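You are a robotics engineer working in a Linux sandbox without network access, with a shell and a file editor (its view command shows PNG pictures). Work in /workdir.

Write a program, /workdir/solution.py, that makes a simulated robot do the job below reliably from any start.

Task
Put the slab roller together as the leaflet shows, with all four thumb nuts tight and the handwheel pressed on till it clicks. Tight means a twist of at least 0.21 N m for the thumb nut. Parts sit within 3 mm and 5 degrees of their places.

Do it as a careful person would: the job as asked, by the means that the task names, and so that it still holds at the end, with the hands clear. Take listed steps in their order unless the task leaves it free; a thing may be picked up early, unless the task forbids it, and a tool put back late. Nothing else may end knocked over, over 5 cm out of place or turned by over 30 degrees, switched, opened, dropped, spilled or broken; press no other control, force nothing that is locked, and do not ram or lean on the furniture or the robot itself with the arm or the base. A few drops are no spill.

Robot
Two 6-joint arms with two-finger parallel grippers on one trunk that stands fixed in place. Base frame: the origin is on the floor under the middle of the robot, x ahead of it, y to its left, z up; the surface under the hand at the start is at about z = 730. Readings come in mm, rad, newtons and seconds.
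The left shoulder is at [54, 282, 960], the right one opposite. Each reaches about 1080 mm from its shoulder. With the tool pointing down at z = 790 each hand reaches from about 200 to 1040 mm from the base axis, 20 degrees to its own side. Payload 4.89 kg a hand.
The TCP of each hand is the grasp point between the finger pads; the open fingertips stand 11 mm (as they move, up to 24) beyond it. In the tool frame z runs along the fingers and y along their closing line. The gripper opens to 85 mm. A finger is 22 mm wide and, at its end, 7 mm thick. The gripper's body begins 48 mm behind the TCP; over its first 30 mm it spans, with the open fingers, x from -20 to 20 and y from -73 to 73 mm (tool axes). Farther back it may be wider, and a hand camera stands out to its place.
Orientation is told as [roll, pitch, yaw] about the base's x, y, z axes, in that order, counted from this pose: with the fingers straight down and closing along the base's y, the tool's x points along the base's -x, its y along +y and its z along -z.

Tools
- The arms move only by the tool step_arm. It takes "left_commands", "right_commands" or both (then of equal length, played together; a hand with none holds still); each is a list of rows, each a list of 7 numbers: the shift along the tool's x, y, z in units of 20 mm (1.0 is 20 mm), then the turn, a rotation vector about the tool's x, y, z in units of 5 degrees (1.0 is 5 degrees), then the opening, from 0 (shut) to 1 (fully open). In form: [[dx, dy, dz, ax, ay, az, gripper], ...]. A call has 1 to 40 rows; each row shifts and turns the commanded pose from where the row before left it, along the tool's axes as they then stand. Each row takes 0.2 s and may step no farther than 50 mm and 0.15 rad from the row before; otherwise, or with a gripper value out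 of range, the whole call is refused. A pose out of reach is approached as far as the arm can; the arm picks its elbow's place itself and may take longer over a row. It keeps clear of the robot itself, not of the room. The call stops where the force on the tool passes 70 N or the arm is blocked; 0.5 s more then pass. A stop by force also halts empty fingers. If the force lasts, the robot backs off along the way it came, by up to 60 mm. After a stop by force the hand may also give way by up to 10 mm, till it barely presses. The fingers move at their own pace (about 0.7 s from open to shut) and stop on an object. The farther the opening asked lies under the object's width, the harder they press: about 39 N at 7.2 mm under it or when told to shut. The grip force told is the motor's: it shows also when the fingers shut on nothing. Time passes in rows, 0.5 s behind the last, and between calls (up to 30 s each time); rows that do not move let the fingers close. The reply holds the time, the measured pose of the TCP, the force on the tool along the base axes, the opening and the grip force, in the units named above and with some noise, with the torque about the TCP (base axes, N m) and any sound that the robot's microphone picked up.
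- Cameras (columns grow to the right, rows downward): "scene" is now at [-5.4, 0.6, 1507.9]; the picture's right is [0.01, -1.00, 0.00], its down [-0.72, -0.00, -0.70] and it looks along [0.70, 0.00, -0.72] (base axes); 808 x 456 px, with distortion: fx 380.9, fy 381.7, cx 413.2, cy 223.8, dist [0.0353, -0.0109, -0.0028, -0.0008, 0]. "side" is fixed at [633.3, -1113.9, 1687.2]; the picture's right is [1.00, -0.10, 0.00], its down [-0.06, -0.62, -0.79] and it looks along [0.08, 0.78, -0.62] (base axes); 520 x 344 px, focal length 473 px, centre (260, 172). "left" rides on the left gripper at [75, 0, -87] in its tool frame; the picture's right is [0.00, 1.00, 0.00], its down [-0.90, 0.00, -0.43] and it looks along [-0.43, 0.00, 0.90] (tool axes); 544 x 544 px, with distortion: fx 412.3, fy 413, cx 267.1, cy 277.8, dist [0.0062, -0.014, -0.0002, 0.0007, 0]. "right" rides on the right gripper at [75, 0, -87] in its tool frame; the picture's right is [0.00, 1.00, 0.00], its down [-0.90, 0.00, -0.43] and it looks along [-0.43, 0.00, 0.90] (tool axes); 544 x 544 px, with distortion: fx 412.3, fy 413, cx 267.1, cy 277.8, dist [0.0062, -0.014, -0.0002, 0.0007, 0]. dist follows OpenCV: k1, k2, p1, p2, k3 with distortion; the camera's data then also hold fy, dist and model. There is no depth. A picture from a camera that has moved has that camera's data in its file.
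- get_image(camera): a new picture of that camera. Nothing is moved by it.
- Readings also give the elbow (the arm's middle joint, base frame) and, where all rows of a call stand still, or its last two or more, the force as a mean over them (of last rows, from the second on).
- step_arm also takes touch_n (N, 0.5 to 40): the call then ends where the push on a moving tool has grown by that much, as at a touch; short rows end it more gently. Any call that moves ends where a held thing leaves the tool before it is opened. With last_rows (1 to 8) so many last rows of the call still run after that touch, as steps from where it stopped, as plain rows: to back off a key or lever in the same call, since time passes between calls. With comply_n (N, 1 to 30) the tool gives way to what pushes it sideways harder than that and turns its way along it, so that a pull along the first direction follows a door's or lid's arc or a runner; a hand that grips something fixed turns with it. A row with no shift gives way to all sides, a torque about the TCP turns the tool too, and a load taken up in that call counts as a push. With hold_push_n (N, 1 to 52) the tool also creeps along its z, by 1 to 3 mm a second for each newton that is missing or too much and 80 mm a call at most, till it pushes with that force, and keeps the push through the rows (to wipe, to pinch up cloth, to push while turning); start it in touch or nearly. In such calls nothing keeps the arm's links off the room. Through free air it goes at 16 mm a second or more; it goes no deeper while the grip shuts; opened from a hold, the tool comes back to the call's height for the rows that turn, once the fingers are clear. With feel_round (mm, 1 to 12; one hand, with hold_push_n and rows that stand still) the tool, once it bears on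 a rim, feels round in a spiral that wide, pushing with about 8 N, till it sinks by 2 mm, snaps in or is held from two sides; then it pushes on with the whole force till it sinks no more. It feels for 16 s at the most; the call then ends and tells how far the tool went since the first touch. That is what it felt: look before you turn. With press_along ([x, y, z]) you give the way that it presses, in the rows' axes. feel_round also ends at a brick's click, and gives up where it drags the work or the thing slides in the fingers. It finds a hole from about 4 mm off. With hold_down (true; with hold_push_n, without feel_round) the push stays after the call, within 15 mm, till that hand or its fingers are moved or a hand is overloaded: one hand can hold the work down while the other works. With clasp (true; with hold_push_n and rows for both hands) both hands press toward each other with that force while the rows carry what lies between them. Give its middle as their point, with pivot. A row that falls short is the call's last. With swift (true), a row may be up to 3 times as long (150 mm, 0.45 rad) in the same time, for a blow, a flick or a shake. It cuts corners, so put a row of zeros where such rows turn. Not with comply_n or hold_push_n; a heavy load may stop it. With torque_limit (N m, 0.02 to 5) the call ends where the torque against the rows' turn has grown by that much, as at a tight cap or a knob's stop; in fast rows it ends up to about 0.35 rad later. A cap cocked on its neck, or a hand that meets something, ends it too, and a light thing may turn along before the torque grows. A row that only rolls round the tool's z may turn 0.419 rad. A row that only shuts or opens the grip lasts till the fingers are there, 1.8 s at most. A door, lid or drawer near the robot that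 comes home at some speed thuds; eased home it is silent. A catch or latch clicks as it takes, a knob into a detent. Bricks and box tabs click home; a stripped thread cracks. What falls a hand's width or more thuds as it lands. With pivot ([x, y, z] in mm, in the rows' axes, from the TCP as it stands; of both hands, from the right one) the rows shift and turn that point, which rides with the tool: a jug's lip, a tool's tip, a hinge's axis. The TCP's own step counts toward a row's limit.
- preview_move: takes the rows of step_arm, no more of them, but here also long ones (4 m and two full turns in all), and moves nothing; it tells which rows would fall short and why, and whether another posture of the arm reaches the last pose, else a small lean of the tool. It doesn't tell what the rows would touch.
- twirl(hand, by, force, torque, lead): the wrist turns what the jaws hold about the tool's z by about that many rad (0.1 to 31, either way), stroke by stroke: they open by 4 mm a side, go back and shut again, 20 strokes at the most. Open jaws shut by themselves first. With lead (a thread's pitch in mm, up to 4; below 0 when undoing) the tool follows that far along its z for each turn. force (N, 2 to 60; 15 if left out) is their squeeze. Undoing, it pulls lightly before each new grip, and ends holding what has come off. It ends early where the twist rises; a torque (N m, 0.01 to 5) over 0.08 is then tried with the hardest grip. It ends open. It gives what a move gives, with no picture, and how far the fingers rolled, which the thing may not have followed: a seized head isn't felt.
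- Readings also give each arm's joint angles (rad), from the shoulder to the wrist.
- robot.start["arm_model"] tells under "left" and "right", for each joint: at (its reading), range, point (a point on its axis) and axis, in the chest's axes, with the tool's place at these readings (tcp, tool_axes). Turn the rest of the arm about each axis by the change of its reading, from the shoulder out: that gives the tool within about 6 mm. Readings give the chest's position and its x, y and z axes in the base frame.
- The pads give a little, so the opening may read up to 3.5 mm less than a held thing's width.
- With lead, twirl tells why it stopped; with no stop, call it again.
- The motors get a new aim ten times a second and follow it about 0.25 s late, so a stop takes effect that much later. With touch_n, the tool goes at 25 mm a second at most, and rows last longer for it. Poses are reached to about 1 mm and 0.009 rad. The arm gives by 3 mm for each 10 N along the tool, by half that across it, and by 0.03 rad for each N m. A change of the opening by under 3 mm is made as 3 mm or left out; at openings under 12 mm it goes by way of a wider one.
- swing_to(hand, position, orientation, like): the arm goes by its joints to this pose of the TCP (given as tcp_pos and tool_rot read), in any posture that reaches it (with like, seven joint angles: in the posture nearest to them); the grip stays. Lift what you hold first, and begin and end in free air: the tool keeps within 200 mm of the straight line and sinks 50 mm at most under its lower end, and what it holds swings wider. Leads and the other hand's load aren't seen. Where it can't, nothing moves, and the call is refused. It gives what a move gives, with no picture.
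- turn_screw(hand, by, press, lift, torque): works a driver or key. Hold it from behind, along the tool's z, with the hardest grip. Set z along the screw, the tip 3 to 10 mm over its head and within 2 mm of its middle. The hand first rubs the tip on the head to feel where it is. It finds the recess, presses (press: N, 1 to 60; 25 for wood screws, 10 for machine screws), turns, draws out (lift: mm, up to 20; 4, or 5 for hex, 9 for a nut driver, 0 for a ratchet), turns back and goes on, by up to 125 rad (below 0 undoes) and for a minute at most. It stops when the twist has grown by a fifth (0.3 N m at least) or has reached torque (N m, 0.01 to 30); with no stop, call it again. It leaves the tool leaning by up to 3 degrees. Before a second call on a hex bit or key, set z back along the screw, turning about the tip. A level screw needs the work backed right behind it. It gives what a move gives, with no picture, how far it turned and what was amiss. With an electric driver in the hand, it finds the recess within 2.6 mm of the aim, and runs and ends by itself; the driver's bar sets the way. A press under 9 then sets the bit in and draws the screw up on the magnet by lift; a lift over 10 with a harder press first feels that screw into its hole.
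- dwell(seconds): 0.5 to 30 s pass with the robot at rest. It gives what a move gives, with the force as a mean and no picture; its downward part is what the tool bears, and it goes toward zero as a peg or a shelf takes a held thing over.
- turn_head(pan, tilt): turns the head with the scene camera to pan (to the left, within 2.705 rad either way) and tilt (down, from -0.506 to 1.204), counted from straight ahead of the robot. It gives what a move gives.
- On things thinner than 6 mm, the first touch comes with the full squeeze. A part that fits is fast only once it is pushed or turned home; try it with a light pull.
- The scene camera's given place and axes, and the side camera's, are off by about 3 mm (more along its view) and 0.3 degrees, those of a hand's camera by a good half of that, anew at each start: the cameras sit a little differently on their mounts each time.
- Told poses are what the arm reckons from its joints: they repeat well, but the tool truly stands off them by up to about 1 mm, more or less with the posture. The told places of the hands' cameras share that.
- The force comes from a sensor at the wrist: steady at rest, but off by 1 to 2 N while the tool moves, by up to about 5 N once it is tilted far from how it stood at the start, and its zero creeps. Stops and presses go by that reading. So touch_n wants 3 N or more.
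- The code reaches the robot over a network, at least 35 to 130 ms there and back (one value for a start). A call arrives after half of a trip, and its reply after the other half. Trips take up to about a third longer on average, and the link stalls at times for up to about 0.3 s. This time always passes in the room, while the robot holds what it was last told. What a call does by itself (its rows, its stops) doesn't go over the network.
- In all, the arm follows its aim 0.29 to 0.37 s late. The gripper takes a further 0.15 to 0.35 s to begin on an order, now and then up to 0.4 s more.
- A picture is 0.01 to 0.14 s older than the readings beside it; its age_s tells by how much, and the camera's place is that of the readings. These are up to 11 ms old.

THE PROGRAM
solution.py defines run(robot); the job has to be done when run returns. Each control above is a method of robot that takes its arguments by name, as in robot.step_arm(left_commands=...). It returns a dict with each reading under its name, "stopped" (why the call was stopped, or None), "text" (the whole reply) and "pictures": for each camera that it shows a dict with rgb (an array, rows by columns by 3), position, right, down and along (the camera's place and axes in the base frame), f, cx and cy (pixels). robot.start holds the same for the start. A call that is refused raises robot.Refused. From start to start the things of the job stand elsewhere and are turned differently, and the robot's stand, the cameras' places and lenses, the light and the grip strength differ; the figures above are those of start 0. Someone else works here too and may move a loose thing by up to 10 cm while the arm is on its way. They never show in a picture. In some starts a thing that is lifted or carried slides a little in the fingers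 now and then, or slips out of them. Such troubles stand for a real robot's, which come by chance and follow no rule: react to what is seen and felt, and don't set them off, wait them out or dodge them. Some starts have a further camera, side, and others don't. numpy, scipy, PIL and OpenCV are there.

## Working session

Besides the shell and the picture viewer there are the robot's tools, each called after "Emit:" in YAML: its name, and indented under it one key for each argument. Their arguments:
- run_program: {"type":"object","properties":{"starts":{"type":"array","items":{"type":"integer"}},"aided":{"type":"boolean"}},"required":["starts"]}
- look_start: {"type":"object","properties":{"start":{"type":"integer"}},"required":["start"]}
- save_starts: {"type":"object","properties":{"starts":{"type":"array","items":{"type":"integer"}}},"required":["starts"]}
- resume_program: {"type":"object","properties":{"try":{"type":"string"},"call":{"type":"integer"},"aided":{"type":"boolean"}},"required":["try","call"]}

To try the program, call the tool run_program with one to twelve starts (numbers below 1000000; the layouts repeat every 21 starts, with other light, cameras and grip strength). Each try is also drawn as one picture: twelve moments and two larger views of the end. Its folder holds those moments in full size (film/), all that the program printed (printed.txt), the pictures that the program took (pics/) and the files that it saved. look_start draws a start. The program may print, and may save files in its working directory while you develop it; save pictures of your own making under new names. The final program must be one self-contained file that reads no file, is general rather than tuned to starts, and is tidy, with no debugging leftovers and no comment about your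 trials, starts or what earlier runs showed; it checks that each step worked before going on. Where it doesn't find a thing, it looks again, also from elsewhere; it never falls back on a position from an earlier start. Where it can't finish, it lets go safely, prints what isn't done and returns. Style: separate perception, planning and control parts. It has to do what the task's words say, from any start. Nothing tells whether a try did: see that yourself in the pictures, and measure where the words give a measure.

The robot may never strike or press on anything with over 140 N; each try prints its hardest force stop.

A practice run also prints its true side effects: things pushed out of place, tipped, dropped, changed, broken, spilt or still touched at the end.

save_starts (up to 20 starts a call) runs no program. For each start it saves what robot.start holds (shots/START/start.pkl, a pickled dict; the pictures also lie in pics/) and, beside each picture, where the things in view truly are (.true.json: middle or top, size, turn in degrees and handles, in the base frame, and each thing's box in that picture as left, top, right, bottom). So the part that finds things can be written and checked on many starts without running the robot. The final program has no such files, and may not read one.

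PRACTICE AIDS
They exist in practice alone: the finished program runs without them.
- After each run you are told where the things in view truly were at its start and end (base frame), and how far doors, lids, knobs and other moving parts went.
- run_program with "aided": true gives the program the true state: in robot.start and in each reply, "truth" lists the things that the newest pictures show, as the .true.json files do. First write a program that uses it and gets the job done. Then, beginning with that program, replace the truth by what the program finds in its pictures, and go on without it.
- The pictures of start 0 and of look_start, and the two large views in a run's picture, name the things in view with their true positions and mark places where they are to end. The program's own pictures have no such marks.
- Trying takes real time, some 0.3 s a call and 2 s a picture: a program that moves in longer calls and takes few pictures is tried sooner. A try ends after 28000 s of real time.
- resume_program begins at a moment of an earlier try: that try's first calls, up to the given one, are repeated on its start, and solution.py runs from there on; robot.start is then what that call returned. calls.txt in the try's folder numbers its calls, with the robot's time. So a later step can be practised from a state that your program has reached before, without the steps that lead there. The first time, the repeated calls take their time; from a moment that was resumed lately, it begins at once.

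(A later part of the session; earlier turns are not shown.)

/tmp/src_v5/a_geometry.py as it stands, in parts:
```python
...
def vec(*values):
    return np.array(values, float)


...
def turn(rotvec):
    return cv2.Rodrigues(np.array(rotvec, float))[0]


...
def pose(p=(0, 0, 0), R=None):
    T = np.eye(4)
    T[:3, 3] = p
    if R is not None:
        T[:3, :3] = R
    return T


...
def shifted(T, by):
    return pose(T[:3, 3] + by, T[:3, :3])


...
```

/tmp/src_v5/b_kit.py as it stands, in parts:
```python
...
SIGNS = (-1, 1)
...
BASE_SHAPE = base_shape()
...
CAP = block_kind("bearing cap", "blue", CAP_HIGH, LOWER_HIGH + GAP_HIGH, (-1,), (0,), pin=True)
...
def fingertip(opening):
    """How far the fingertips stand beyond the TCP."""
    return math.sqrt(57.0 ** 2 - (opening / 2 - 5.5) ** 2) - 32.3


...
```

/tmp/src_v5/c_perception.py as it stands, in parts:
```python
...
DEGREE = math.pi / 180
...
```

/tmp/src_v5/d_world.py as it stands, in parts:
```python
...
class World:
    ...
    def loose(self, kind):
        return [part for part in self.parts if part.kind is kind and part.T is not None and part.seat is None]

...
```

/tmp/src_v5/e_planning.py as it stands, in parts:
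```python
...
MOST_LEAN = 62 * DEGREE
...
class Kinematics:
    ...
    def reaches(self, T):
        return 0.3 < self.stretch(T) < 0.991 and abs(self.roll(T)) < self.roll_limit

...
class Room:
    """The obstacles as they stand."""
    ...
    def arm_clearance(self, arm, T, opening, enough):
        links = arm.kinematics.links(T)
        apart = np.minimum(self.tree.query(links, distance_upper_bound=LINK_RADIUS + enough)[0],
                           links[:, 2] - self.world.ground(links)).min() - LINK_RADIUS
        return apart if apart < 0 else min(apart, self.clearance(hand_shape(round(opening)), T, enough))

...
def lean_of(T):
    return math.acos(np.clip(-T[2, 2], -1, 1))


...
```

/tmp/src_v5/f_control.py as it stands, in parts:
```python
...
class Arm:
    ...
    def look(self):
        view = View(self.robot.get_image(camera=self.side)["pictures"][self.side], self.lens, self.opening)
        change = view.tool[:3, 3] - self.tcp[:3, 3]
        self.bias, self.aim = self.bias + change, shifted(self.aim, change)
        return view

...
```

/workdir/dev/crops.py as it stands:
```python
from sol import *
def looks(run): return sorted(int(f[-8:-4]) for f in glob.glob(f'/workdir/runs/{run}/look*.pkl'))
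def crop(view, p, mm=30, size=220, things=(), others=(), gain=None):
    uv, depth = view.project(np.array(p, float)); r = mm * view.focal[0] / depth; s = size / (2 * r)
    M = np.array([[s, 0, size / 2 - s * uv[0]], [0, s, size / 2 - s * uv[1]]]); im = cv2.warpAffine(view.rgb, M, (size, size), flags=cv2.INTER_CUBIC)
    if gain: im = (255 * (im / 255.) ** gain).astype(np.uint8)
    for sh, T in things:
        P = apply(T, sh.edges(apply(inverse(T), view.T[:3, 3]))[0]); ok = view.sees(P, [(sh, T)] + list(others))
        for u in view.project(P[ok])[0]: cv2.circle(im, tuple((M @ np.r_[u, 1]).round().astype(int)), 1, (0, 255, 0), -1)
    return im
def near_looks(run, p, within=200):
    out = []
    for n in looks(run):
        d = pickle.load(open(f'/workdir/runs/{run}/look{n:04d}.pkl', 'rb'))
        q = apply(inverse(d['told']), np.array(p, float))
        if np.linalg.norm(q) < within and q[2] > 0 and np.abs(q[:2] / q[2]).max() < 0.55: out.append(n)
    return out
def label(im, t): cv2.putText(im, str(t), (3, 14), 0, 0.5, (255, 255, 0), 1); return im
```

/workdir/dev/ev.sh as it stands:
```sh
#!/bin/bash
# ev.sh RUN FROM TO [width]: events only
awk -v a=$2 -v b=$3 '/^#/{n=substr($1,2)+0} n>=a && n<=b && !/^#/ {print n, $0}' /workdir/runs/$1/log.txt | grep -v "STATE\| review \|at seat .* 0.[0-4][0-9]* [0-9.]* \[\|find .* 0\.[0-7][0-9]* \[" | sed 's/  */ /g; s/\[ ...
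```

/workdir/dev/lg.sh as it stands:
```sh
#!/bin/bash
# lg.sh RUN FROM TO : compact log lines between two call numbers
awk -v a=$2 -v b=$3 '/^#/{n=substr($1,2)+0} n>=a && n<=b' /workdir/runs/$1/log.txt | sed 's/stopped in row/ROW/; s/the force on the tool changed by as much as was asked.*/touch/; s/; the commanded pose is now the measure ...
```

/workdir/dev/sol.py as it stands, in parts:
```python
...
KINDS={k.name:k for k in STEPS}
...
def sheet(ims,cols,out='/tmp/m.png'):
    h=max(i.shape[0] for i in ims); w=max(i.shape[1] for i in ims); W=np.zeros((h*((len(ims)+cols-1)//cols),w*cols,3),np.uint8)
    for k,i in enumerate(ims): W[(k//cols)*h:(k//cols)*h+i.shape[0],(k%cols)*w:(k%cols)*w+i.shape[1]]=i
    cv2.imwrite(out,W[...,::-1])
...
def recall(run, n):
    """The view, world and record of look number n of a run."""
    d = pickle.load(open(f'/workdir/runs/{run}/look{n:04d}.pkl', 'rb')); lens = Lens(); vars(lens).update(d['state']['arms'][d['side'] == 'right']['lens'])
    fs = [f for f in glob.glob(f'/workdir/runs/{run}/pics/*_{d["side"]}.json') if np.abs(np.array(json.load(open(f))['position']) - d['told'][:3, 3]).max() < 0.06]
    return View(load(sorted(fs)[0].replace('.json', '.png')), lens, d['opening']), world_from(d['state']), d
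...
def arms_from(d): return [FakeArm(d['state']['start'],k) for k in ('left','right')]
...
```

View /tmp/m.png

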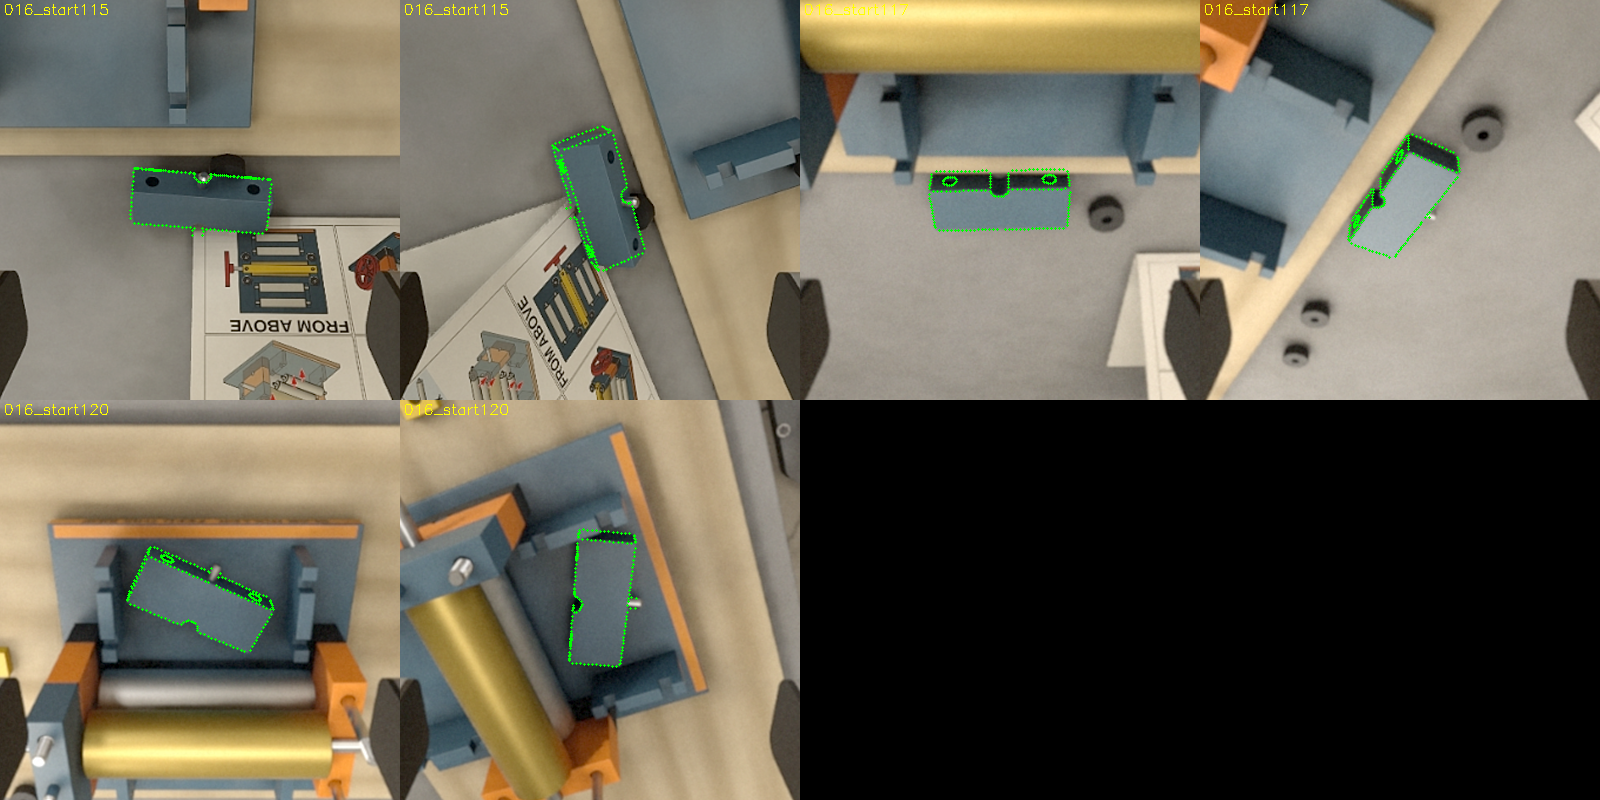

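```bash
cd /workdir/dev && cat > t_stuck2.py <<'E'
from crops import *
for run in ['016_start115','016_start117','016_start120']:
    L=looks(run); v,W,d=recall(run,L[-1]); arms=arms_from(d)
    part=W.loose(CAP)[0]; room=Room(W,part); out=[]
    for tilt in (0,-10,10,-20,20,-30,30):
      for arm in arms:
        for (point,across,width,cost),sign,step,bite in itertools.product(CAP.pinches,SIGNS,range(24),(10,4,0,-3)):
            along=turn(across*step*math.pi/12)@(-Z if abs(across[2])<0.5 else Y)
            R=np.c_[np.cross(sign*across,along),sign*across,along]
            R=R@turn(X*tilt*DEGREE)
            T=part.T@pose(point+R@vec(0,0,bite-fingertip(width)),R)
            if lean_of(T)>MOST_LEAN or not arm.kinematics.reaches(T): continue
            op=width/math.cos(tilt*DEGREE)+6
            c=min(room.arm_clearance(arm,T,op,7),room.arm_clearance(arm,T,width,7))
            out.append((c,tilt,bite,arm.side,point.round(),width,round(lean_of(T)/DEGREE),arm.kinematics.reaches(shifted(T,Z*25))))
    print(run,len(out))
    for tilt in (0,-10,10,-20,20,-30,30):
        print('  tilt',tilt,[(b,)+max([(round(float(o[0]),1),o[3][0],o[5],o[6],o[7]) for o in out if o[1]==tilt and o[2]==b],default=(None,)) for b in (10,4,0,-3)])
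E
python t_stuck2.py | sed 's/np.True_/T/g; s/np.False_/F/g'; cd ..; dev/lg.sh 016_start120 168 177; dev/lg.sh 016_start120 220 229
```

```text
016_start115 6094
  tilt 0 [(10, -0.2, 'r', 39.7, 35, T), (4, -0.1, 'r', 39.7, 21, T), (0, -0.1, 'l', 39.7, 48, T), (-3, 0.5, 'r', 39.7, 21, T)]
  tilt -10 [(10, -0.1, 'l', 39.7, 34, T), (4, -0.4, 'l', 39.7, 30, T), (0, 2.6, 'r', 39.7, 11, T), (-3, 4.2, 'r', 39.7, 11, T)]
  tilt 10 [(10, -0.1, 'l', 39.7, 34, T), (4, -0.4, 'l', 39.7, 30, T), (0, 2.6, 'r', 39.7, 11, T), (-3, 4.2, 'r', 39.7, 11, T)]
  tilt -20 [(10, -1.6, 'l', 39.7, 27, T), (4, 1.3, 'r', 39.7, 13, T), (0, 5.3, 'r', 39.7, 1, T), (-3, 7.0, 'r', 39.7, 1, T)]
  tilt 20 [(10, -1.6, 'l', 39.7, 27, T), (4, 1.3, 'r', 39.7, 13, T), (0, 5.3, 'r', 39.7, 1, T), (-3, 7.0, 'r', 39.7, 1, T)]
  tilt -30 [(10, 1.4, 'r', 39.7, 9, T), (4, 5.9, 'r', 39.7, 9, T), (0, 7.0, 'r', 39.7, 9, T), (-3, 7.0, 'r', 39.7, 17, T)]
  tilt 30 [(10, 1.4, 'r', 39.7, 9, T), (4, 5.9, 'r', 39.7, 9, T), (0, 7.0, 'r', 39.7, 9, T), (-3, 7.0, 'r', 39.7, 17, T)]
016_start117 2714
  tilt 0 [(10, None), (4, None), (0, None), (-3, None)]
  tilt -10 [(10, -2.0, 'l', 39.7, 60, T), (4, -0.1, 'l', 39.7, 60, T), (0, -0.0, 'l', 39.7, 60, T), (-3, -4.9, 'r', 39.7, 46, T)]
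  tilt 10 [(10, -2.0, 'l', 39.7, 60, T), (4, -0.1, 'l', 39.7, 60, T), (0, -0.0, 'l', 39.7, 60, T), (-3, -4.9, 'r', 39.7, 46, T)]
  tilt -20 [(10, -0.1, 'r', 39.7, 25, T), (4, -0.7, 'r', 39.7, 25, T), (0, -0.3, 'l', 39.7, 25, T), (-3, -1.8, 'l', 39.7, 25, T)]
  tilt 20 [(10, -0.1, 'r', 39.7, 25, T), (4, -0.7, 'r', 39.7, 25, T), (0, -0.3, 'l', 39.7, 25, T), (-3, -1.8, 'l', 39.7, 25, T)]
  tilt -30 [(10, -3.5, 'l', 22.0, 60, T), (4, -2.1, 'l', 22.0, 60, T), (0, -0.4, 'r', 39.7, 42, T), (-3, -0.0, 'r', 39.7, 42, T)]
  tilt 30 [(10, -3.5, 'l', 22.0, 60, T), (4, -2.1, 'l', 22.0, 60, T), (0, -0.4, 'r', 39.7, 42, T), (-3, -0.0, 'r', 39.7, 42, T)]
016_start120 12763
  tilt 0 [(10, -0.8, 'r', 39.7, 30, T), (4, 0.3, 'r', 39.7, 0, T), (0, 1.2, 'r', 39.7, 0, T), (-3, 1.2, 'r', 39.7, 0, T)]
  tilt -10 [(10, -1.1, 'r', 39.7, 10, T), (4, 4.7, 'r', 39.7, 10, T), (0, 7.0, 'r', 39.7, 10, T), (-3, 7.0, 'r', 39.7, 10, T)]
  tilt 10 [(10, -1.1, 'r', 39.7, 10, T), (4, 4.7, 'r', 39.7, 10, T), (0, 7.0, 'r', 39.7, 10, T), (-3, 7.0, 'r', 39.7, 10, T)]
  tilt -20 [(10, -5.5, 'r', 39.7, 20, T), (4, 0.1, 'r', 39.7, 20, T), (0, 3.8, 'r', 39.7, 20, T), (-3, 6.6, 'r', 39.7, 20, T)]
  tilt 20 [(10, -5.5, 'r', 39.7, 20, T), (4, 0.1, 'r', 39.7, 20, T), (0, 3.8, 'r', 39.7, 20, T), (-3, 6.6, 'r', 39.7, 20, T)]
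  tilt -30 [(10, -0.0, 'l', 22.0, 60, T), (4, -0.1, 'r', 22.0, 60, T), (0, -1.6, 'r', 39.7, 30, T), (-3, 1.1, 'r', 39.7, 30, T)]
  tilt 30 [(10, -0.0, 'l', 22.0, 60, T), (4, -0.1, 'r', 22.0, 60, T), (0, -1.6, 'r', 39.7, 30, T), (-3, 1.1, 'r', 39.7, 30, T)]
#168 413.1 r [608.5 -33.4 907.8] e[0. 0.2 -0.5] r[-0. -0.2 0.1] F[-2.4 -0.1 -0.5] o53.9/54 
#169 look right bias [-0.34 -0.45 0.06]
 close look bearing cap 1.28 [0.04 0. -0.15 -0.06 -0.07 0.03]
#170 415.6 r [563.5 -115.7 822.4] e[-0.8 0. 0.1] r[-0.1 0. 0.2] F[-0.1 0.3 -0.4] o53.9/54 
#171 416.5 r [563.9 -115.8 822.3] e[-0.4 -0.1 -0. ] r[-0.2 0.1 0.2] F[-0.1 0.1 0. ] o53.9/54 
#172 418.6 r [564.5 -115.6 787.5] e[-0.2 0.1 0.2] r[-0.1 0.1 0.1] F[-0.1 0.2 0.2] o53.9/54 {'touch_n': 6} 
#173 420.5 r [564.5 -115.7 787.6] e[-0.2 -0. 0.2] r[-0.1 0. 0.1] F[-0.2 -0.3 0.2] o39.9/0 
#174 422.0 r [564.3 -116.2 812.1] e[-0.3 -0.5 -0.3] r[-0.1 0.1 0.1] F[0. 0.5 -2.7] o39.9/0 
#175 424.1 r [573.1 -124.4 830. ] e[0.1 -0.1 -88.8] r[0.1 -0. 0. ] F[-0.3 0.4 -0.6] o17.1/0 {'touch_n': 9} ROW 4 (right hand): the held thing left the tool
 TROUBLE a move was stopped (ROW 4 (right hand): the held thing left the tool)
#176 426.1 r [555.9 -124.3 907.2] e[-0. -0. -0.1] r[-0. -0.1 0.2] F[0.1 0.6 -0.5] o0.0/0 
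 TROUBLE the bearing cap has left the fingers
#177 428.5 r [475.6 -124.2 1013.5] e[-0.3 0.1 -0.1] r[0. -0.1 0. ] F[-0.1 0. -0.5] o0.0/0 
#220 619.9 r [853. -125.1 859.6] e[-0.3 -0.4 -0.2] r[-0.1 -0.1 0.1] F[0.2 0.6 -0.1] o36.4/36 
#221 look right bias [-0.02 -0.33 0.08]
 close look bearing cap 1.33 [-0.55 -0.15 -0.44 0.06 0.07 -0.16]
#222 622.9 r [833.5 -121. 872.2] e[0.6 0.7 -0.4] r[-0.1 0.1 0.2] F[2.3 -0.1 0.1] o36.4/36 
#223 625.6 r [833.1 -120.9 822.2] e[0.2 0.8 -0.4] r[-0.1 0.1 0.2] F[2.1 -0.2 0.3] o36.4/36 {'touch_n': 9} 
#224 626.5 r [833.1 -120.8 822.4] e[0.2 0.9 -0.2] r[-0.1 0.1 0.2] F[2.3 -0.2 0.4] o36.4/36 
#225 628.6 r [849.7 -125.2 792.1] e[-0.3 0.6 -0.3] r[-0.1 0.1 0.1] F[1.9 -0.3 0.4] o36.4/36 {'touch_n': 6} 
#226 629.9 r [849.7 -125.1 792.2] e[-0.2 0.5 -0.1] r[-0. 0.1 0.1] F[2.2 -0.2 0.4] o24.1/0 
#227 631.2 r [849.6 -125.1 792.1] e[-0.2 0.4 -0.2] r[-0. 0. 0.1] F[2. -0.2 0.5] o36.4/36 
#228 632.5 r [830.6 -122.1 826.7] e[0.4 -0.7 -0.2] r[-0.1 -0.1 0. ] F[2.2 -0.3 0.1] o36.4/36 
 TROUBLE the fingers missed the bearing cap
#229 635.4 r [830.4 -122.2 876.4] e[0.1 -0.6 -0.4] r[0. 0.1 0. ] F[2. -0.4 0. ] o36.4/36 {'touch_n': 9} 
```

```bash
cd /workdir && dev/ev.sh 016_start103 25 330 | grep -v " base \| find \|in hand\|rummage.* 0\.[0-9]* [0-9] \[\|left [0-9-]" | cut -c1-120 | head -90
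```

```text
27 close look lower 1.5 [-0.29 -0.35 -0.06 0.11 -0.02 -0.11]
32 DROP lower 15 17 [-0.08 -92.82 188.18]
34 TROUBLE the lower has left the fingers
39 PLAN lower REST right c17.6 g1.5 w32.0 take 2.2 l30 o14 put 13.2 l60 s0 from [604. -37. 766.]
42 close look lower 1.3 [-0.39 0.18 0.55 0.48 0.28 0.01]
44 close look lower 1.48 [-0.2 -0.1 0.23 0.34 0.25 0.05]
54 PLAN lower seat right c6.5 g0.5 w22.0 take 1.5 l1 o14 put 3.7 l0 s22 from [633. 174. 757.]
58 close look lower 1.5 [-0.23 -0.15 -0.1 0.04 -0.01 -0.41]
90 TROUBLE the lower is not in its seat
94 PLAN lower REST right c6.6 g1.6 w22.0 take 2.6 l0 o14 put 1.8 l0 s0 from [608. -83. 771.]
97 close look lower 1.4 [0.3 -0.42 -0.98 0.02 -0.17 0.01]
108 PLAN lower seat right c3.0 g0.0 w22.0 take 0.0 l0 o14 put 2.3 l0 s27 from [675. -138. 757.]
111 close look lower 1.58 [-0.03 -0.25 -0.3 0.01 -0.01 -0.12]
124 at seat lower 0.0 0.8 0.86 [-0.1 0.04 -0.56 1.01 0.37 0.51]
124 PLAN lower REST right c6.4 g0.0 w22.0 take 1.2 l30 o14 put 4.5 l40 s0 from [706. -198. 791.]
127 close look lower 1.09 [0.82 -0.7 -0.28 -0.06 0.26 -0.16]
129 close look lower 1.01 [0.05 -0.69 0.15 0.01 -0. -0.38]
140 PLAN lower seat right c3.0 g0.0 w22.0 take 0.0 l0 o14 put 2.3 l0 s27 from [682. -153. 757.]
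143 close look lower 1.07 [5.32 -0.99 -1.56 175.51 -0.16 -1.01]
145 close look lower 1.05 [5.35 -0.93 -1.48 175.82 0.17 -0.77]
145 TROUBLE the lower cannot be taken that way
145 PLAN lower REST right c15.6 g0.0 w22.0 take 2.7 l45 o14 put 12.2 l45 s0 from [687. -154. 756.]
147 close look lower 1.24 [7.17 0.78 3.28 0.79 -0.18 -0.31]
149 close look lower 0.99 [7.73 0.01 1.06 -0.3 -1.8 0.22]
149 TROUBLE the lower is not where it was
154 PLAN lower seat right c3.2 g0.0 w22.0 take 0.1 l0 o14 put 2.4 l0 s27 from [713. -153. 757.]
157 close look lower 1.5 [-0.18 0.04 0.31 0.02 0.06 0.03]
171 at seat lower 0.0 0.8 0.77 [0.36 -0.15 -0.88 0.49 -0.46 0.21]
171 PLAN plain roller seat right c0.6 g0.0 w45.0 take 0.1 l0 o14 put 0.1 l0 s0 from [460. -246. 763.]
174 close look plain roller 1.47 [-0.37 -0.09 0.45 -0.15 -0. 0.02]
188 at seat plain roller 0.0 0.92 0.56 [0.39 0.11 -0.45 0.32 0.15 0.23]
188 PLAN gap block seat right c0.9 g0.0 w22.0 take 0.1 l0 o14 put 0.1 l0 s0 from [514. 200. 767.]
191 close look gap block 1.59 [0.02 -0.3 -0.92 0.4 -0.14 -0.19]
196 DROP gap block 12 13 [8.38 -92.53 206.63]
198 TROUBLE the gap block has left the fingers
203 PLAN gap block REST right c6.3 g0.0 w22.0 take 1.4 l30 o14 put 4.2 l40 s0 from [671. -37. 806.]
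206 close look gap block 1.04 [-2.51 2.61 3.82 2.95 1.77 -4.58]
208 close look gap block 0.96 [-2.39 -0.49 6.17 -0.41 1.6 -0.65]
208 TROUBLE the gap block is not where it was
213 PLAN gap block REST right c6.9 g0.0 w22.0 take 2.0 l32 o14 put 4.2 l40 s0 from [669. -38. 805.]
216 close look gap block 0.92 [-1.15 -0.76 8.47 -0.44 0.02 -3.63]
218 close look gap block 0.98 [-1.38 -0.68 9.55 -0.41 1.7 -3.53]
218 TROUBLE the gap block is not where it was
223 PLAN gap block REST right c7.0 g0.2 w22.0 take 1.8 l30 o14 put 4.2 l40 s0 from [670. -37. 807.]
226 close look gap block 0.95 [-2.37 -1.01 6.16 -0.33 -0.96 -3.98]
228 close look gap block 0.99 [-2.57 -1.01 -2.02 -0.45 0.52 -3.82]
228 TROUBLE the gap block is not where it was
233 PLAN gap block REST right c7.0 g0.2 w22.0 take 1.8 l32 o14 put 4.2 l40 s0 from [669. -37. 805.]
236 close look gap block 0.96 [-1.44 3.28 3.61 0.93 0. -2.97]
238 close look gap block 0.69 [-1.63 0.66 -1.65 -0.29 0.46 0.08]
238 TROUBLE the gap block is not where it was
243 PLAN gap block REST right c7.1 g0.5 w22.0 take 1.7 l30 o14 put 4.2 l40 s0 from [670. -37. 805.]
246 close look gap block 1.15 [-1.97 6.01 1.77 4.29 1.47 -2.68]
248 close look gap block 0.93 [-0.55 0.71 0.5 -0.28 -0.21 2.14]
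248 TROUBLE the gap block is not where it was
253 PLAN gap block REST right c7.0 g1.0 w22.0 take 1.0 l29 o14 put 4.2 l40 s0 from [668. -41. 808.]
256 close look gap block 1.13 [-0.78 -2.45 -1.48 -2.65 0.14 6.57]
258 close look gap block 0.98 [-0.87 -0.51 -4.1 -0.59 -0.22 0.36]
258 TROUBLE the gap block is not where it was
263 at seat gap block 70.0 0.52 0.66 [0.04 1.02 71.27 -0.96 -0.99 -1.73]
263 PLAN gap block seat right c0.9 g0.0 w22.0 take 0.1 l1 o14 put 0.1 l0 s0 from [607. 120. 884.]
266 close look gap block 0.32 [0.27 0.55 -0.32 -0.01 -0.17 1.5 ]
266 TROUBLE the gap block is not where it was
271 PLAN gap block seat right c1.1 g0.0 w22.0 take 0.1 l1 o14 put 0.1 l0 s0 from [634. 227. 766.]
274 close look gap block 1.58 [0.09 -0.21 -0.21 -0.02 -0.08 -0.03]
279 DROP gap block 5 12 [13.99 75.77 215.57]
281 TROUBLE the gap block has left the fingers
286 PLAN gap block REST left c17.3 g1.5 w51.0 take 1.9 l30 o14 put 12.9 l60 s0 from [632. 209. 752.]
290 close look gap block 1.5 [1.48 -0.26 0.03 0.17 -0.13 -0.06]
292 close look gap block 1.49 [0.41 -0.19 0.51 0.25 0.12 -0.07]
302 PLAN gap block seat left c7.7 g1.9 w22.0 take 4.1 l60 o14 put 1.1 l30 s0 from [708. 240. 791.]
306 close look gap block 1.48 [0.16 0.01 0.33 -0.17 -0.05 0.79]
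308 close look gap block 1.49 [0.48 -0.4 0.26 -0.19 -0.06 -0.06]
```

```bash
cd /workdir && dev/ev.sh 016_start106 150 330 | grep -v " base \| find \|in hand\|rummage.* 0\.[0-9]* [0-9] \[\|left [0-9-]" | cut -c1-120 | head -60
```

```text
150 DROP bearing cap 12 15 [1.02 -92.02 209.86]
152 TROUBLE the bearing cap has left the fingers
157 at seat bearing cap 0.0 0.5 0.01 [-0.12 1.11 0.7 -2.61 -0.96 0.4 ]
157 rummage bearing cap 1.41 2 [-153.34 -47. 16.79] [-154.66 -47.94 -11.53]
157 PLAN bearing cap seat left c2.5 g0.5 w22.0 take 0.1 l0 o14 put 1.3 l0 s0 from [683. 329. 761.]
160 close look bearing cap 1.52 [0.2 0.06 -0.39 0. -0.16 0.11]
165 DROP bearing cap 8 13 [25.22 266.02 194.96]
167 TROUBLE the bearing cap has left the fingers
172 PLAN bearing cap seat left c2.5 g0.5 w22.0 take 0.1 l0 o14 put 1.3 l0 s0 from [684. 336. 762.]
175 close look bearing cap 1.53 [0.29 0.07 -0.73 0. 0.09 0.09]
181 TROUBLE the bearing cap has left the fingers
186 PLAN bearing cap seat left c2.5 g0.5 w22.0 take 0.1 l0 o14 put 1.3 l0 s0 from [685. 337. 762.]
189 close look bearing cap 1.54 [0.26 0.05 -1. 0.01 0.14 0.04]
202 at seat bearing cap 0.0 0.68 0.88 [-1.27 -0.24 -2.12 0.23 1.38 -0.01]
202 PLAN bearing cap REST right c13.7 g0.0 w22.0 take 1.4 l34 o14 put 11.4 l45 s0 from [505. 16. 773.]
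206 close look bearing cap 1.46 [0.06 -0.22 -1.18 -0.03 0.11 0.09]
208 close look bearing cap 1.42 [0.19 -0.36 -0.98 -0.26 0.06 0.12]
218 PLAN bearing cap seat right c7.7 g1.6 w22.0 take 4.0 l60 o14 put 1.2 l30 s0 from [545. 273. 792.]
219 TROUBLE a move was stopped (stopped in row 2 (right hand): touch
226 PLAN bearing cap seat right c8.0 g1.0 w22.0 take 4.1 l60 o14 put 1.8 l30 s0 from [545. 273. 792.]
230 close look bearing cap 1.53 [0.14 -0.02 -1.25 0.2 0.2 -0.6 ]
232 close look bearing cap 1.53 [0.14 -0.01 -1.32 0.2 0.27 -0.53]
242 TROUBLE the fingers missed the bearing cap
247 PLAN bearing cap REST left c16.7 g1.5 w39.7 take 2.0 l30 o14 put 12.7 l60 s0 from [583. 325. 753.]
250 close look bearing cap 1.44 [-0.62 -0.4 -0.26 0.07 0.04 -0.13]
252 close look bearing cap 1.45 [-0.46 -0.25 -0.11 0.06 -0.12 -0.05]
262 PLAN bearing cap seat right c7.9 g1.6 w22.0 take 4.0 l60 o14 put 1.1 l30 s0 from [531. 273. 792.]
265 close look bearing cap 1.55 [0.03 -0.94 -0.92 -0.15 0.1 0.19]
267 close look bearing cap 1.55 [0.24 -0.85 -1.21 -0.17 0.13 0.12]
275 TROUBLE the fingers met something
281 PLAN bearing cap seat right c7.9 g1.0 w22.0 take 4.0 l60 o14 put 1.8 l30 s0 from [537. 273. 792.]
284 close look bearing cap 1.51 [0.25 0.4 -1.08 0.18 0.18 0.04]
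286 close look bearing cap 1.52 [0.31 0.48 -1.19 0.2 0.21 -0. ]
294 TROUBLE the fingers met something
299 PLAN bearing cap seat right c8.1 g1.6 w22.0 take 4.2 l60 o14 put 1.1 l30 s0 from [537. 273. 792.]
302 close look bearing cap 1.45 [0.67 -0.06 -0.56 -0.21 0.06 0.17]
304 close look bearing cap 1.49 [0.69 -0.07 -0.59 -0.18 0.02 0.12]
326 at seat bearing cap 0.0 0.77 0.87 [-0.22 -0.2 0.5 0.57 -0.41 0.11]
327 calls 327
```

```bash
cd /workdir && dev/lg.sh 016_start103 62 93 | cut -c1-150 | head -70; cd dev; cat > t_v.py <<'E'
from crops import *
# t_v.py RUN x,y,z mm kind look...
run=sys.argv[1]; p=vec(*map(float,sys.argv[2].split(','))); mm=float(sys.argv[3]); kind=KINDS.get(sys.argv[4]); ims=[]
for n in map(int,sys.argv[5:]):
    v,W,d=recall(run,n); ims.append(label(crop(v,p,mm,400,[(kind.shape,q.T) for q in W.parts if q.kind is kind and q.T is not None],[(BASE_SHAPE,W.base)],0.7),n))
sheet(ims,4,os.environ.get('OUT','/tmp/m.png'))
E
ls ../runs/016_start103/look0[12]* | sed 's/.*look//; s/.pkl//' | tr '\n' ' '; python t_v.py 016_start103 670,-37,800 110 "gap block" 201 203 206 208 216 218 261 263
```

```text
#62 214.6 r [623.2 173. 778.1] e[0.3 -0.2 -0.2] r[-0. 0.1 -0.2] F[-0.1 0.2 0. ] o36.4/36 {'touch_n': 6} 
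#63 215.9 r [623.3 173.1 778. ] e[0.3 -0. -0.2] r[-0. 0.1 0.4] F[0. 0.4 0.3] o22.1/0 
#64 217.3 r [623.2 173. 802.9] e[0.1 -0.1 -0.3] r[-0.1 0.1 0.3] F[0.3 0.4 -1.2] o22.1/0 
#65 224.9 r [614.8 181.3 953.7] e[0.2 -0.3 0.6] r[-0.1 0. 0.2] F[-0.2 -0.2 -1.7] o22.1/0 {'touch_n': 9} 
#66 230.0 r [618.4 -78.9 953.3] e[-0.2 -0.5 0.2] r[-0.1 -0. 0.1] F[-0.2 0.4 -1.1] o22.1/0 
#67 231.1 r [618.7 -78.6 942.7] e[0.1 -0.2 -0.4] r[0.3 -0.1 -0.3] F[-0.5 0.2 -0.6] o22.1/0 {'touch_n': 9} 
#68 look right bias [-0.25 0.36 -0.79]
 in hand lower bearing block 0.79 [-0.22 -0. 1.73 -0.12 -1.66 0.06]
 in hand again 0.79 [-0.23 0.02 1.75 -0.2 -1.67 0.05]
 base 0.28 [3.53 0.82 0.59 0. -0. 0.21]
#69 232.7 r [618.6 -78.2 935.6] e[-0.4 0.1 0. ] r[-0. -0.3 0.1] F[0. 0.5 -0.5] o22.1/0 
#70 233.7 r [618.5 -78.2 931.9] e[-0.4 0.1 116.4] r[0. -0.1 0.1] F[0.2 -0.3 1. ] o22.1/0 {'touch_n': 6, 'comply_n': 3} ROW 3 (right hand): touch
 left 138.3 aside [-0.53 0.08 138.33]
#71 234.8 r [618.4 -78.1 931.4] e[-0.1 0.1 115.8] r[0.1 0.2 -0. ] F[-0.3 0.1 0.5] o22.1/0 {'touch_n': 9, 'comply_n': 3} ROW 3 (right hand): touch
 left 137.8 aside [-0.63 0.18 137.83]
#72 235.8 r [618.5 -78.5 945.4] e[0.1 -0.4 0.8] r[0. -0.1 -0. ] F[-0.1 0.4 -1.4] o22.1/0 
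#73 236.9 r [619.5 -78.5 969.5] e[0.5 -0.2 -0.1] r[0.1 0. 0.1] F[-0.3 0.3 -1.3] o22.1/0 
#74 238.6 r [619.5 -78.2 945.1] e[0.5 0.1 0.5] r[0.1 -0.1 0.1] F[-0.1 0.1 -0.7] o22.1/0 {'touch_n': 9} 
#75 look right bias [0.14 0.06 -0.87]
 in hand lower bearing block 0.79 [0.06 -0. -0.25 -0.1 0.97 -0.04]
 base 0.29 [3.26 1.27 0.34 0. -0. -0.06]
#76 239.7 r [619.2 -78.4 935.5] e[0.5 -0.1 0. ] r[0.2 -0.1 0.1] F[0.1 0. -0.8] o22.1/0 
#77 241.0 r [618.9 -78.6 931.7] e[0. -0.3 116.2] r[0.1 -0.1 0.1] F[-0.7 -0.2 1.2] o22.1/0 {'touch_n': 6, 'comply_n': 3} ROW 3 (right hand): touch
 left 138.2 aside [0.18 -0.34 138.23]
#78 242.0 r [619. -78.5 930.9] e[0.1 0.1 115.4] r[0.2 0.4 0.1] F[-0.7 0. -0.9] o22.1/0 {'touch_n': 9, 'comply_n': 3} ROW 3 (right hand): touch
 left 137.4 aside [0.28 -0.24 137.43]
#79 248.9 r [620.2 -82.4 913.7] e[1.2 -3.9 -17.2] r[0.4 1.3 -0. ] F[-0.3 0.2 0.2] o22.1/0 {'hold_push_n': 8, 'feel_round': 4} ROW 2 (right hand): it s
#80 249.9 r [619.8 -82.5 912.8] e[-0.4 -0.1 97.3] r[-0.1 -0.1 0. ] F[-0.6 0.5 -0.8] o22.1/0 {'touch_n': 9, 'comply_n': 3} ROW 3 (right hand): touch
 left 119.3 aside [1.08 -4.24 119.33]
#81 259.4 r [620.4 -83.1 833.1] e[0.6 -0.6 -79.7] r[0.1 0.6 -0. ] F[-0.1 0.1 -0.4] o22.1/0 {'hold_push_n': 8, 'feel_round': 4} the right tool went sin
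#82 260.9 r [619.7 -83. 816. ] e[-0.7 0.1 0.5] r[0.1 0.6 -0. ] F[-0.2 0.2 -1. ] o22.1/0 {'touch_n': 9, 'comply_n': 3} 
 left 22.5 aside [0.98 -4.74 22.53]
#83 262.1 r [619.8 -82.9 815.8] e[0.1 0.1 -0.2] r[0. 0. 0.] F[0. 0.2 -0.3] o30.3/30 
#84 263.8 r [623.8 -83. 883.4] e[0.7 0.6 -0.5] r[0. 0. 0.] F[-0.3 0.2 -0.2] o30.3/30 
#85 look right bias [-0.21 -0.05 -0.53]
 base 0.23 [-0.28 0.97 0.02 -0. 0. 0.06]
 at seat lower bearing block 0.0 0.32 0.68 [-0.59 1.42 -0.86 -1.51 0.41 -0.32]
#86 266.4 r [554.2 -78.5 870.1] e[0. -0.3 -0.5] r[0.2 0. 0.3] F[0.2 -0.4 -0.1] o30.3/30 
#87 268.0 r [554.4 -78.5 870. ] e[0.2 -0.2 -0.5] r[0.1 0. 0.2] F[0.4 -0.5 0.1] o85.3/85 
#88 look right bias [0.13 0.25 -0.67]
#89 271.4 r [581.1 -124.5 870.9] e[0.2 0.1 0.4] r[-0.1 0.1 -0. ] F[0.2 0.4 -0.3] o85.3/85 
#90 look right bias [0.12 0.2 -0.86]
 base 0.24 [1.78 1.03 -0.54 -0. -0. 0.15]
 at seat lower bearing block 0.0 0.33 0.87 [1.16 -1.36 -3.31 -1.52 -1.83 -1.84]
 at seat lower bearing block 7.0 0.17 0.78 [-0.02 -0.84 7.06 -3.44 -1.56 -1.27]
 at seat lower bearing block 14.0 0.32 0.72 [-1.41 -2.14 17.13 -177.21 -3.99 -4.6 ]
 at seat lower bearing block 21.0 0.29 0.53 [0.05 0.98 23.57 -168.02 -2.78 1.94]
 at seat lower bearing block 28.0 0.4 0.58 [0.01 -2.8 30.44 173.38 -0.55 -1.12]
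 at seat lower bearing block 35.0 0.23 0.48 [-2.17 -0.96 34.85 177.06 0.66 1.11]
 at seat lower bearing block 42.0 0.25 0.38 [-1.88 -0.03 43. 178.96 -0.23 -0.74]
 at seat lower bearing block 49.0 0.23 0.33 [-0.73 0.27 49.76 1.78 1.19 0.44]
 at seat lower bearing block 56.0 0.24 0.28 [-0.98 0.09 54.96 -174.53 -0.77 2.35]
 at seat lower bearing block 63.0 0.25 0.27 [-0.95 -0.35 62.6 -176.19 0.11 3.11]
 at seat lower bearing block 70.0 0.23 0.25 [1.05 0.65 69.99 -175.2 -1.1 -0.14]
 at seat lower bearing block 77.0 0.25 0.26 [-0.14 0.78 76.45 -176.49 -1.07 1.66]
 at seat lower bearing block 84.0 0.32 0.24 [0.06 -0.92 84.97 176.26 -0.39 1.21]
 at seat lower bearing block 91.0 0.29 0.22 [-0.37 0.32 90.81 -178.33 0.72 0.88]
 at seat lower bearing block 98.0 0.26 0.22 [1.22 0.5 98.13 0.38 -0.81 -0.5 ]
 at seat lower bearing block 105.0 0.28 0.25 [0.21 0.99 106. 1.97 -1.01 0.38]
 at seat lower bearing block 112.0 0.26 0.25 [0.53 1.16 111.64 1.36 0.6 0.46]
 at seat lower bearing block 119.0 0.27 0.31 [0.48 1.19 118.7 1.16 0.55 0.55]
 at seat lower bearing block 126.0 0.29 0.25 [0.37 1.33 126.28 1.91 -1.46 0.97]
 at seat lower bearing block 133.0 0.26 0.28 [0.02 1.02 133.93 -0.46 -0.57 2.17]
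 at seat lower bearing block 140.0 0.25 0.28 [-0.4 0.38 140.27 -0.35 -0.09 2. ]
 TROUBLE the lower bearing block is not in its seat
#91 277.6 r [539.4 -118.5 1013. ] e[0. -0.1 -0.1] r[-0.3 -0. 0.1] F[0.1 -0.1 -0.4] o85.3/85 
#92 look right bias [-0.12 0.24 -0.59]
#93 280.1 r [608.9 -228.2 976.9] e[0.2 -0.2 0.1] r[0.1 0.1 0.1] F[0.1 0.2 -0.3] o85.3/85 
0111 0119 0124 0127 0129 0143 0145 0147 0149 0152 0154 0157 0165 0171 0174 0182 0188 0191 0201 0203 0206 0208 0211 0213 0216 0218 0221 0223 0226 0228 0231 0233 0236 0238 0241 0243 0246 0248 0251 0253 0256 0258 0261 0263 0266 0269 0271 0274 0284 0286 0290 0292 
```

View /tmp/m.png

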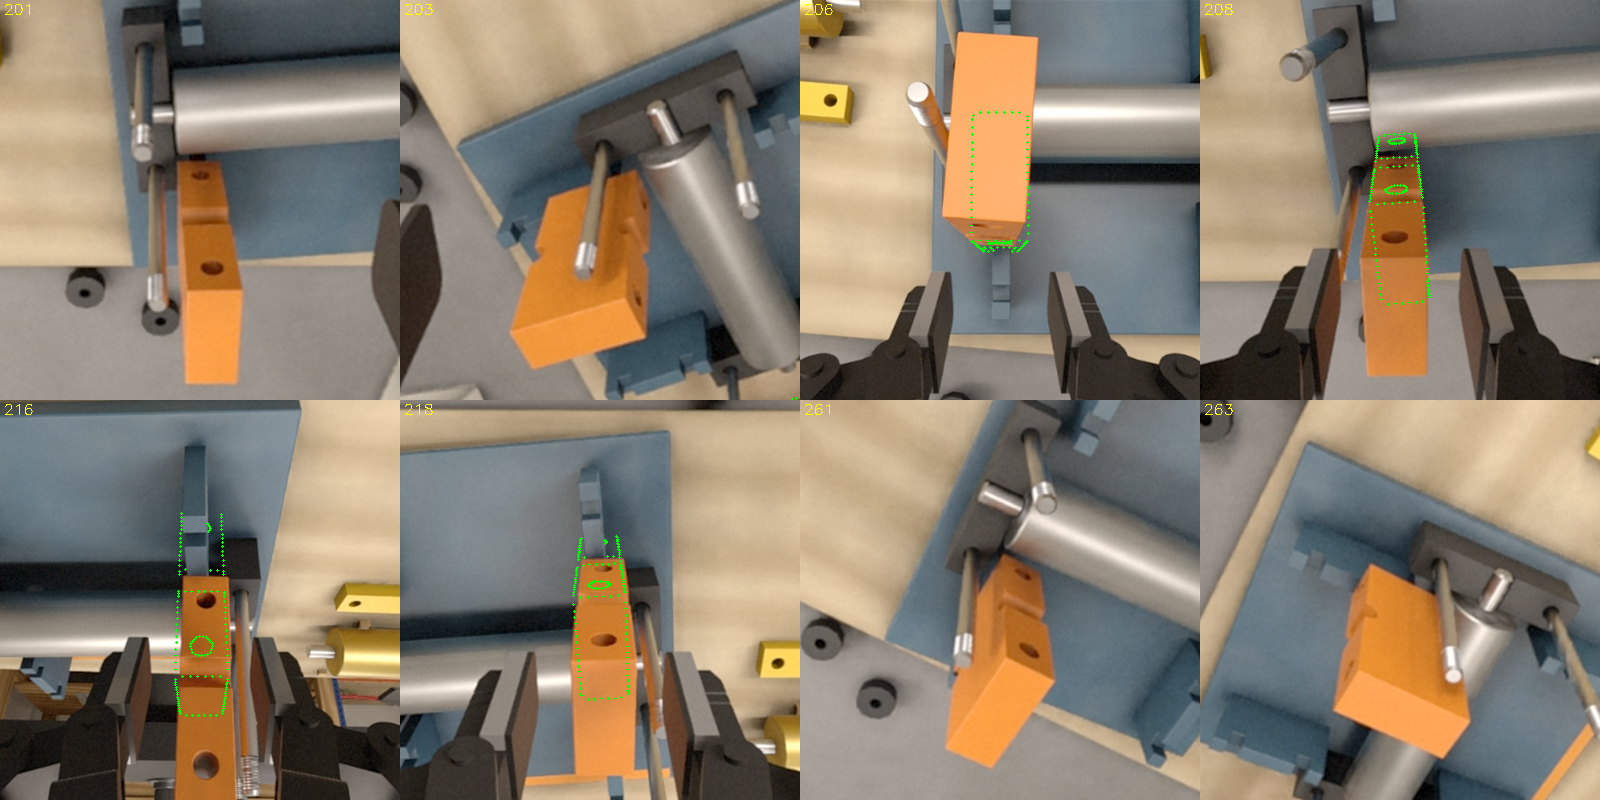

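```bash
cd /workdir && awk '/^#/{n=substr($1,2)+0} /^ *base /&&n<172{print n,$0}' runs/016_start103/log.txt | sed 's/  */ /g'; for r in runs/013_start* runs/014_start* runs/015_* runs/016_*; do echo -n "$r: "; grep "^ *base " $r/log.txt | awk '{print $2}' | sort -n | head -6 | tr '\n' ' '; echo; done; dev/lg.sh 016_start103 39 54 | cut -c1-140
```

```text
20 base 0.79 [-0.12 -2.11 0.37 0. 0. -0.04]
24 base 0.82 [ 0.39 0.08 0.56 0. -0. 0.06]
39 base 0.81 [-0.56 2.12 0.09 0. -0. 0. ]
68 base 0.28 [ 3.53 0.82 0.59 0. -0. 0.21]
75 base 0.29 [ 3.26 1.27 0.34 0. -0. -0.06]
85 base 0.23 [-0.28 0.97 0.02 -0. 0. 0.06]
90 base 0.24 [ 1.78 1.03 -0.54 -0. -0. 0.15]
94 base 0.81 [ 6.43 14.07 0.21 0. -0. 4.7 ]
119 base 0.96 [-0.24 -0.32 0.05 -0. -0. -0.01]
124 base 0.93 [-0.05 -0.1 0.03 -0. -0. 0.03]
154 base 0.76 [ 0.29 0.24 -0.11 0. -0. -0.08]
165 base 0.81 [-0.05 -0.09 -0.26 0. -0. 0.02]
171 base 0.85 [-0.11 0.25 0.51 0. 0. 0.02]
runs/013_start21: 0.7 0.74 0.75 0.76 0.78 0.78 
runs/013_start31: 0.69 0.7 0.72 0.73 0.73 0.74 
runs/013_start32: 0.63 0.65 0.66 0.67 0.74 0.75 
runs/013_start33: 0.49 0.53 0.53 0.53 0.53 0.53 
runs/013_start35: 0.63 0.66 0.67 0.69 0.69 0.7 
runs/013_start36: 0.64 0.66 0.76 0.76 0.76 0.78 
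runs/014_start20: 0.62 0.64 0.67 0.68 0.68 0.73 
runs/014_start23: 0.67 0.68 0.69 0.7 0.72 0.72 
runs/014_start24: 0.69 0.72 0.74 0.76 0.76 0.76 
runs/014_start25: 0.64 0.66 0.71 0.72 0.73 0.75 
runs/014_start26: 0.66 0.68 0.71 0.72 0.72 0.76 
runs/014_start27: 0.7 0.71 0.74 0.75 0.75 0.76 
runs/015_start28: 0.67 0.69 0.71 0.74 0.74 0.76 
runs/015_start29: 0.72 0.72 0.77 0.78 0.79 0.79 
runs/015_start30: 0.71 0.75 0.77 0.78 0.8 0.8 
runs/015_start34: 0.67 0.71 0.73 0.81 0.81 0.82 
runs/015_start37: 0.69 0.74 0.74 0.78 0.79 0.8 
runs/015_start38: 0.68 0.7 0.7 0.71 0.73 0.73 
runs/016_start102: 0.65 0.69 0.71 0.74 0.74 0.75 
runs/016_start103: 0.23 0.24 0.27 0.28 0.29 0.31 
runs/016_start106: 0.72 0.77 0.81 0.81 0.82 0.83 
runs/016_start115: 0.7 0.72 0.73 0.77 0.82 0.82 
runs/016_start117: 0.61 0.63 0.64 0.66 0.66 0.67 
runs/016_start120: 0.67 0.69 0.72 0.75 0.75 0.79 
#39 look right bias [0.06 -0.07 -0.8 ]
 base 0.81 [-0.56 2.12 0.09 0. -0. 0. ]
 review lower bearing block 1.36 0.3
 review gap block 1.54 0.6
 review driven roller 1.45 0.8
 review bearing cap 1.51 0.9
 review thumb nut 1.29 4.2
 review thumb nut 1.53 0.7
 review thumb nut 1.5 0.6
 review guard bar 1.49 1.4
 find lower bearing block 0.85 0.9 [-2.06 -69.06 18.61]
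 find lower bearing block 0.81 1.35 [-5. -50.98 10.74]
PLAN lower bearing block REST right c17.6 g1.5 w32.0 take 2.2 l30 o14 put 13.2 l60 s0 from [604. -37. 766.] real 249 cpu 83
#40 143.9 r [575.1 9.9 868.4] e[-0.6 0.4 -0.5] r[-0.2 0.1 0.2] F[-0.6 -0.1 0.6] o84.7/85 
#41 145.2 r [575.2 9.8 868.3] e[-0.3 0.2 -0.4] r[-0.1 0.1 0.2] F[-0.5 -0.3 0.4] o45.9/46 
#42 look right bias [0.1 0.15 -0.84]
 close look lower bearing block 1.3 [-0.39 0.18 0.55 0.48 0.28 0.01]
#43 147.9 r [513.1 -38.3 905.3] e[-0.2 0.4 0.1] r[0. 0.1 -0.1] F[0.4 -0.4 -0.1] o45.9/46 
#44 look right bias [0.09 0.2 -1.3 ]
 close look lower bearing block 1.48 [-0.2 -0.1 0.23 0.34 0.25 0.05]
#45 150.7 r [564.4 14.8 815.9] e[-0.6 -0.2 -0.2] r[-0.1 0.1 0.1] F[0.4 -0.6 0.4] o45.9/46 
#46 151.6 r [565.4 14.7 816.1] e[0.4 -0.3 -0. ] r[-0.1 0.1 0.1] F[0.5 -0.9 0.2] o45.9/46 
#47 153.6 r [574.8 1.1 785.1] e[-0.1 -0.1 -0.7] r[-0.1 0.1 -0. ] F[-0.3 -0.9 0.1] o45.9/46 {'touch_n': 6} 
#48 155.5 r [574.8 1.2 785.1] e[-0.1 0. -0.5] r[-0. 0. 0.1] F[0. -0.7 0.1] o32.0/0 
#49 157.0 r [574.5 0.8 810.3] e[-0.3 -0.4 -0.1] r[0. 0. 0.] F[0.2 -1.1 -1.1] o32.0/0 
#50 162.7 r [704.1 -178.8 959.9] e[-0.9 -0.2 -0.5] r[-0.1 -0.3 -0.2] F[-2.1 -0.6 -1.2] o32.0/0 
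#51 167.4 r [704.5 -179.1 858.8] e[-0.5 -0.5 -0.5] r[-0.1 -0.3 -0.2] F[-1.2 -1.1 -1.3] o32.0/0 {'touch_n': 9} 
#52 169.1 r [704.9 -179.1 839.2] e[0. -0.4 1.1] r[-0.2 -0.2 -0.2] F[-1.1 -0.7 1.8] o32.0/0 {'touch_n': 4} 
#53 170.2 r [705. -179.2 838.2] e[0.1 -0.4 -0.2] r[0.1 -0.1 -0.1] F[-1.3 -0.5 -0.3] o40.5/40 
#54 171.9 r [704.1 -120.9 873.1] e[-0.9 -0.8 0.7] r[0.6 0.2 0.8] F[-3.8 -6.9 3.9] o40.5/40 
STATE 54
PLAN lower bearing block seat right c6.5 g0.5 w22.0 take 1.5 l1 o14 put 3.7 l0 s22 from [633. 174. 757.] real 336 cpu 109
```

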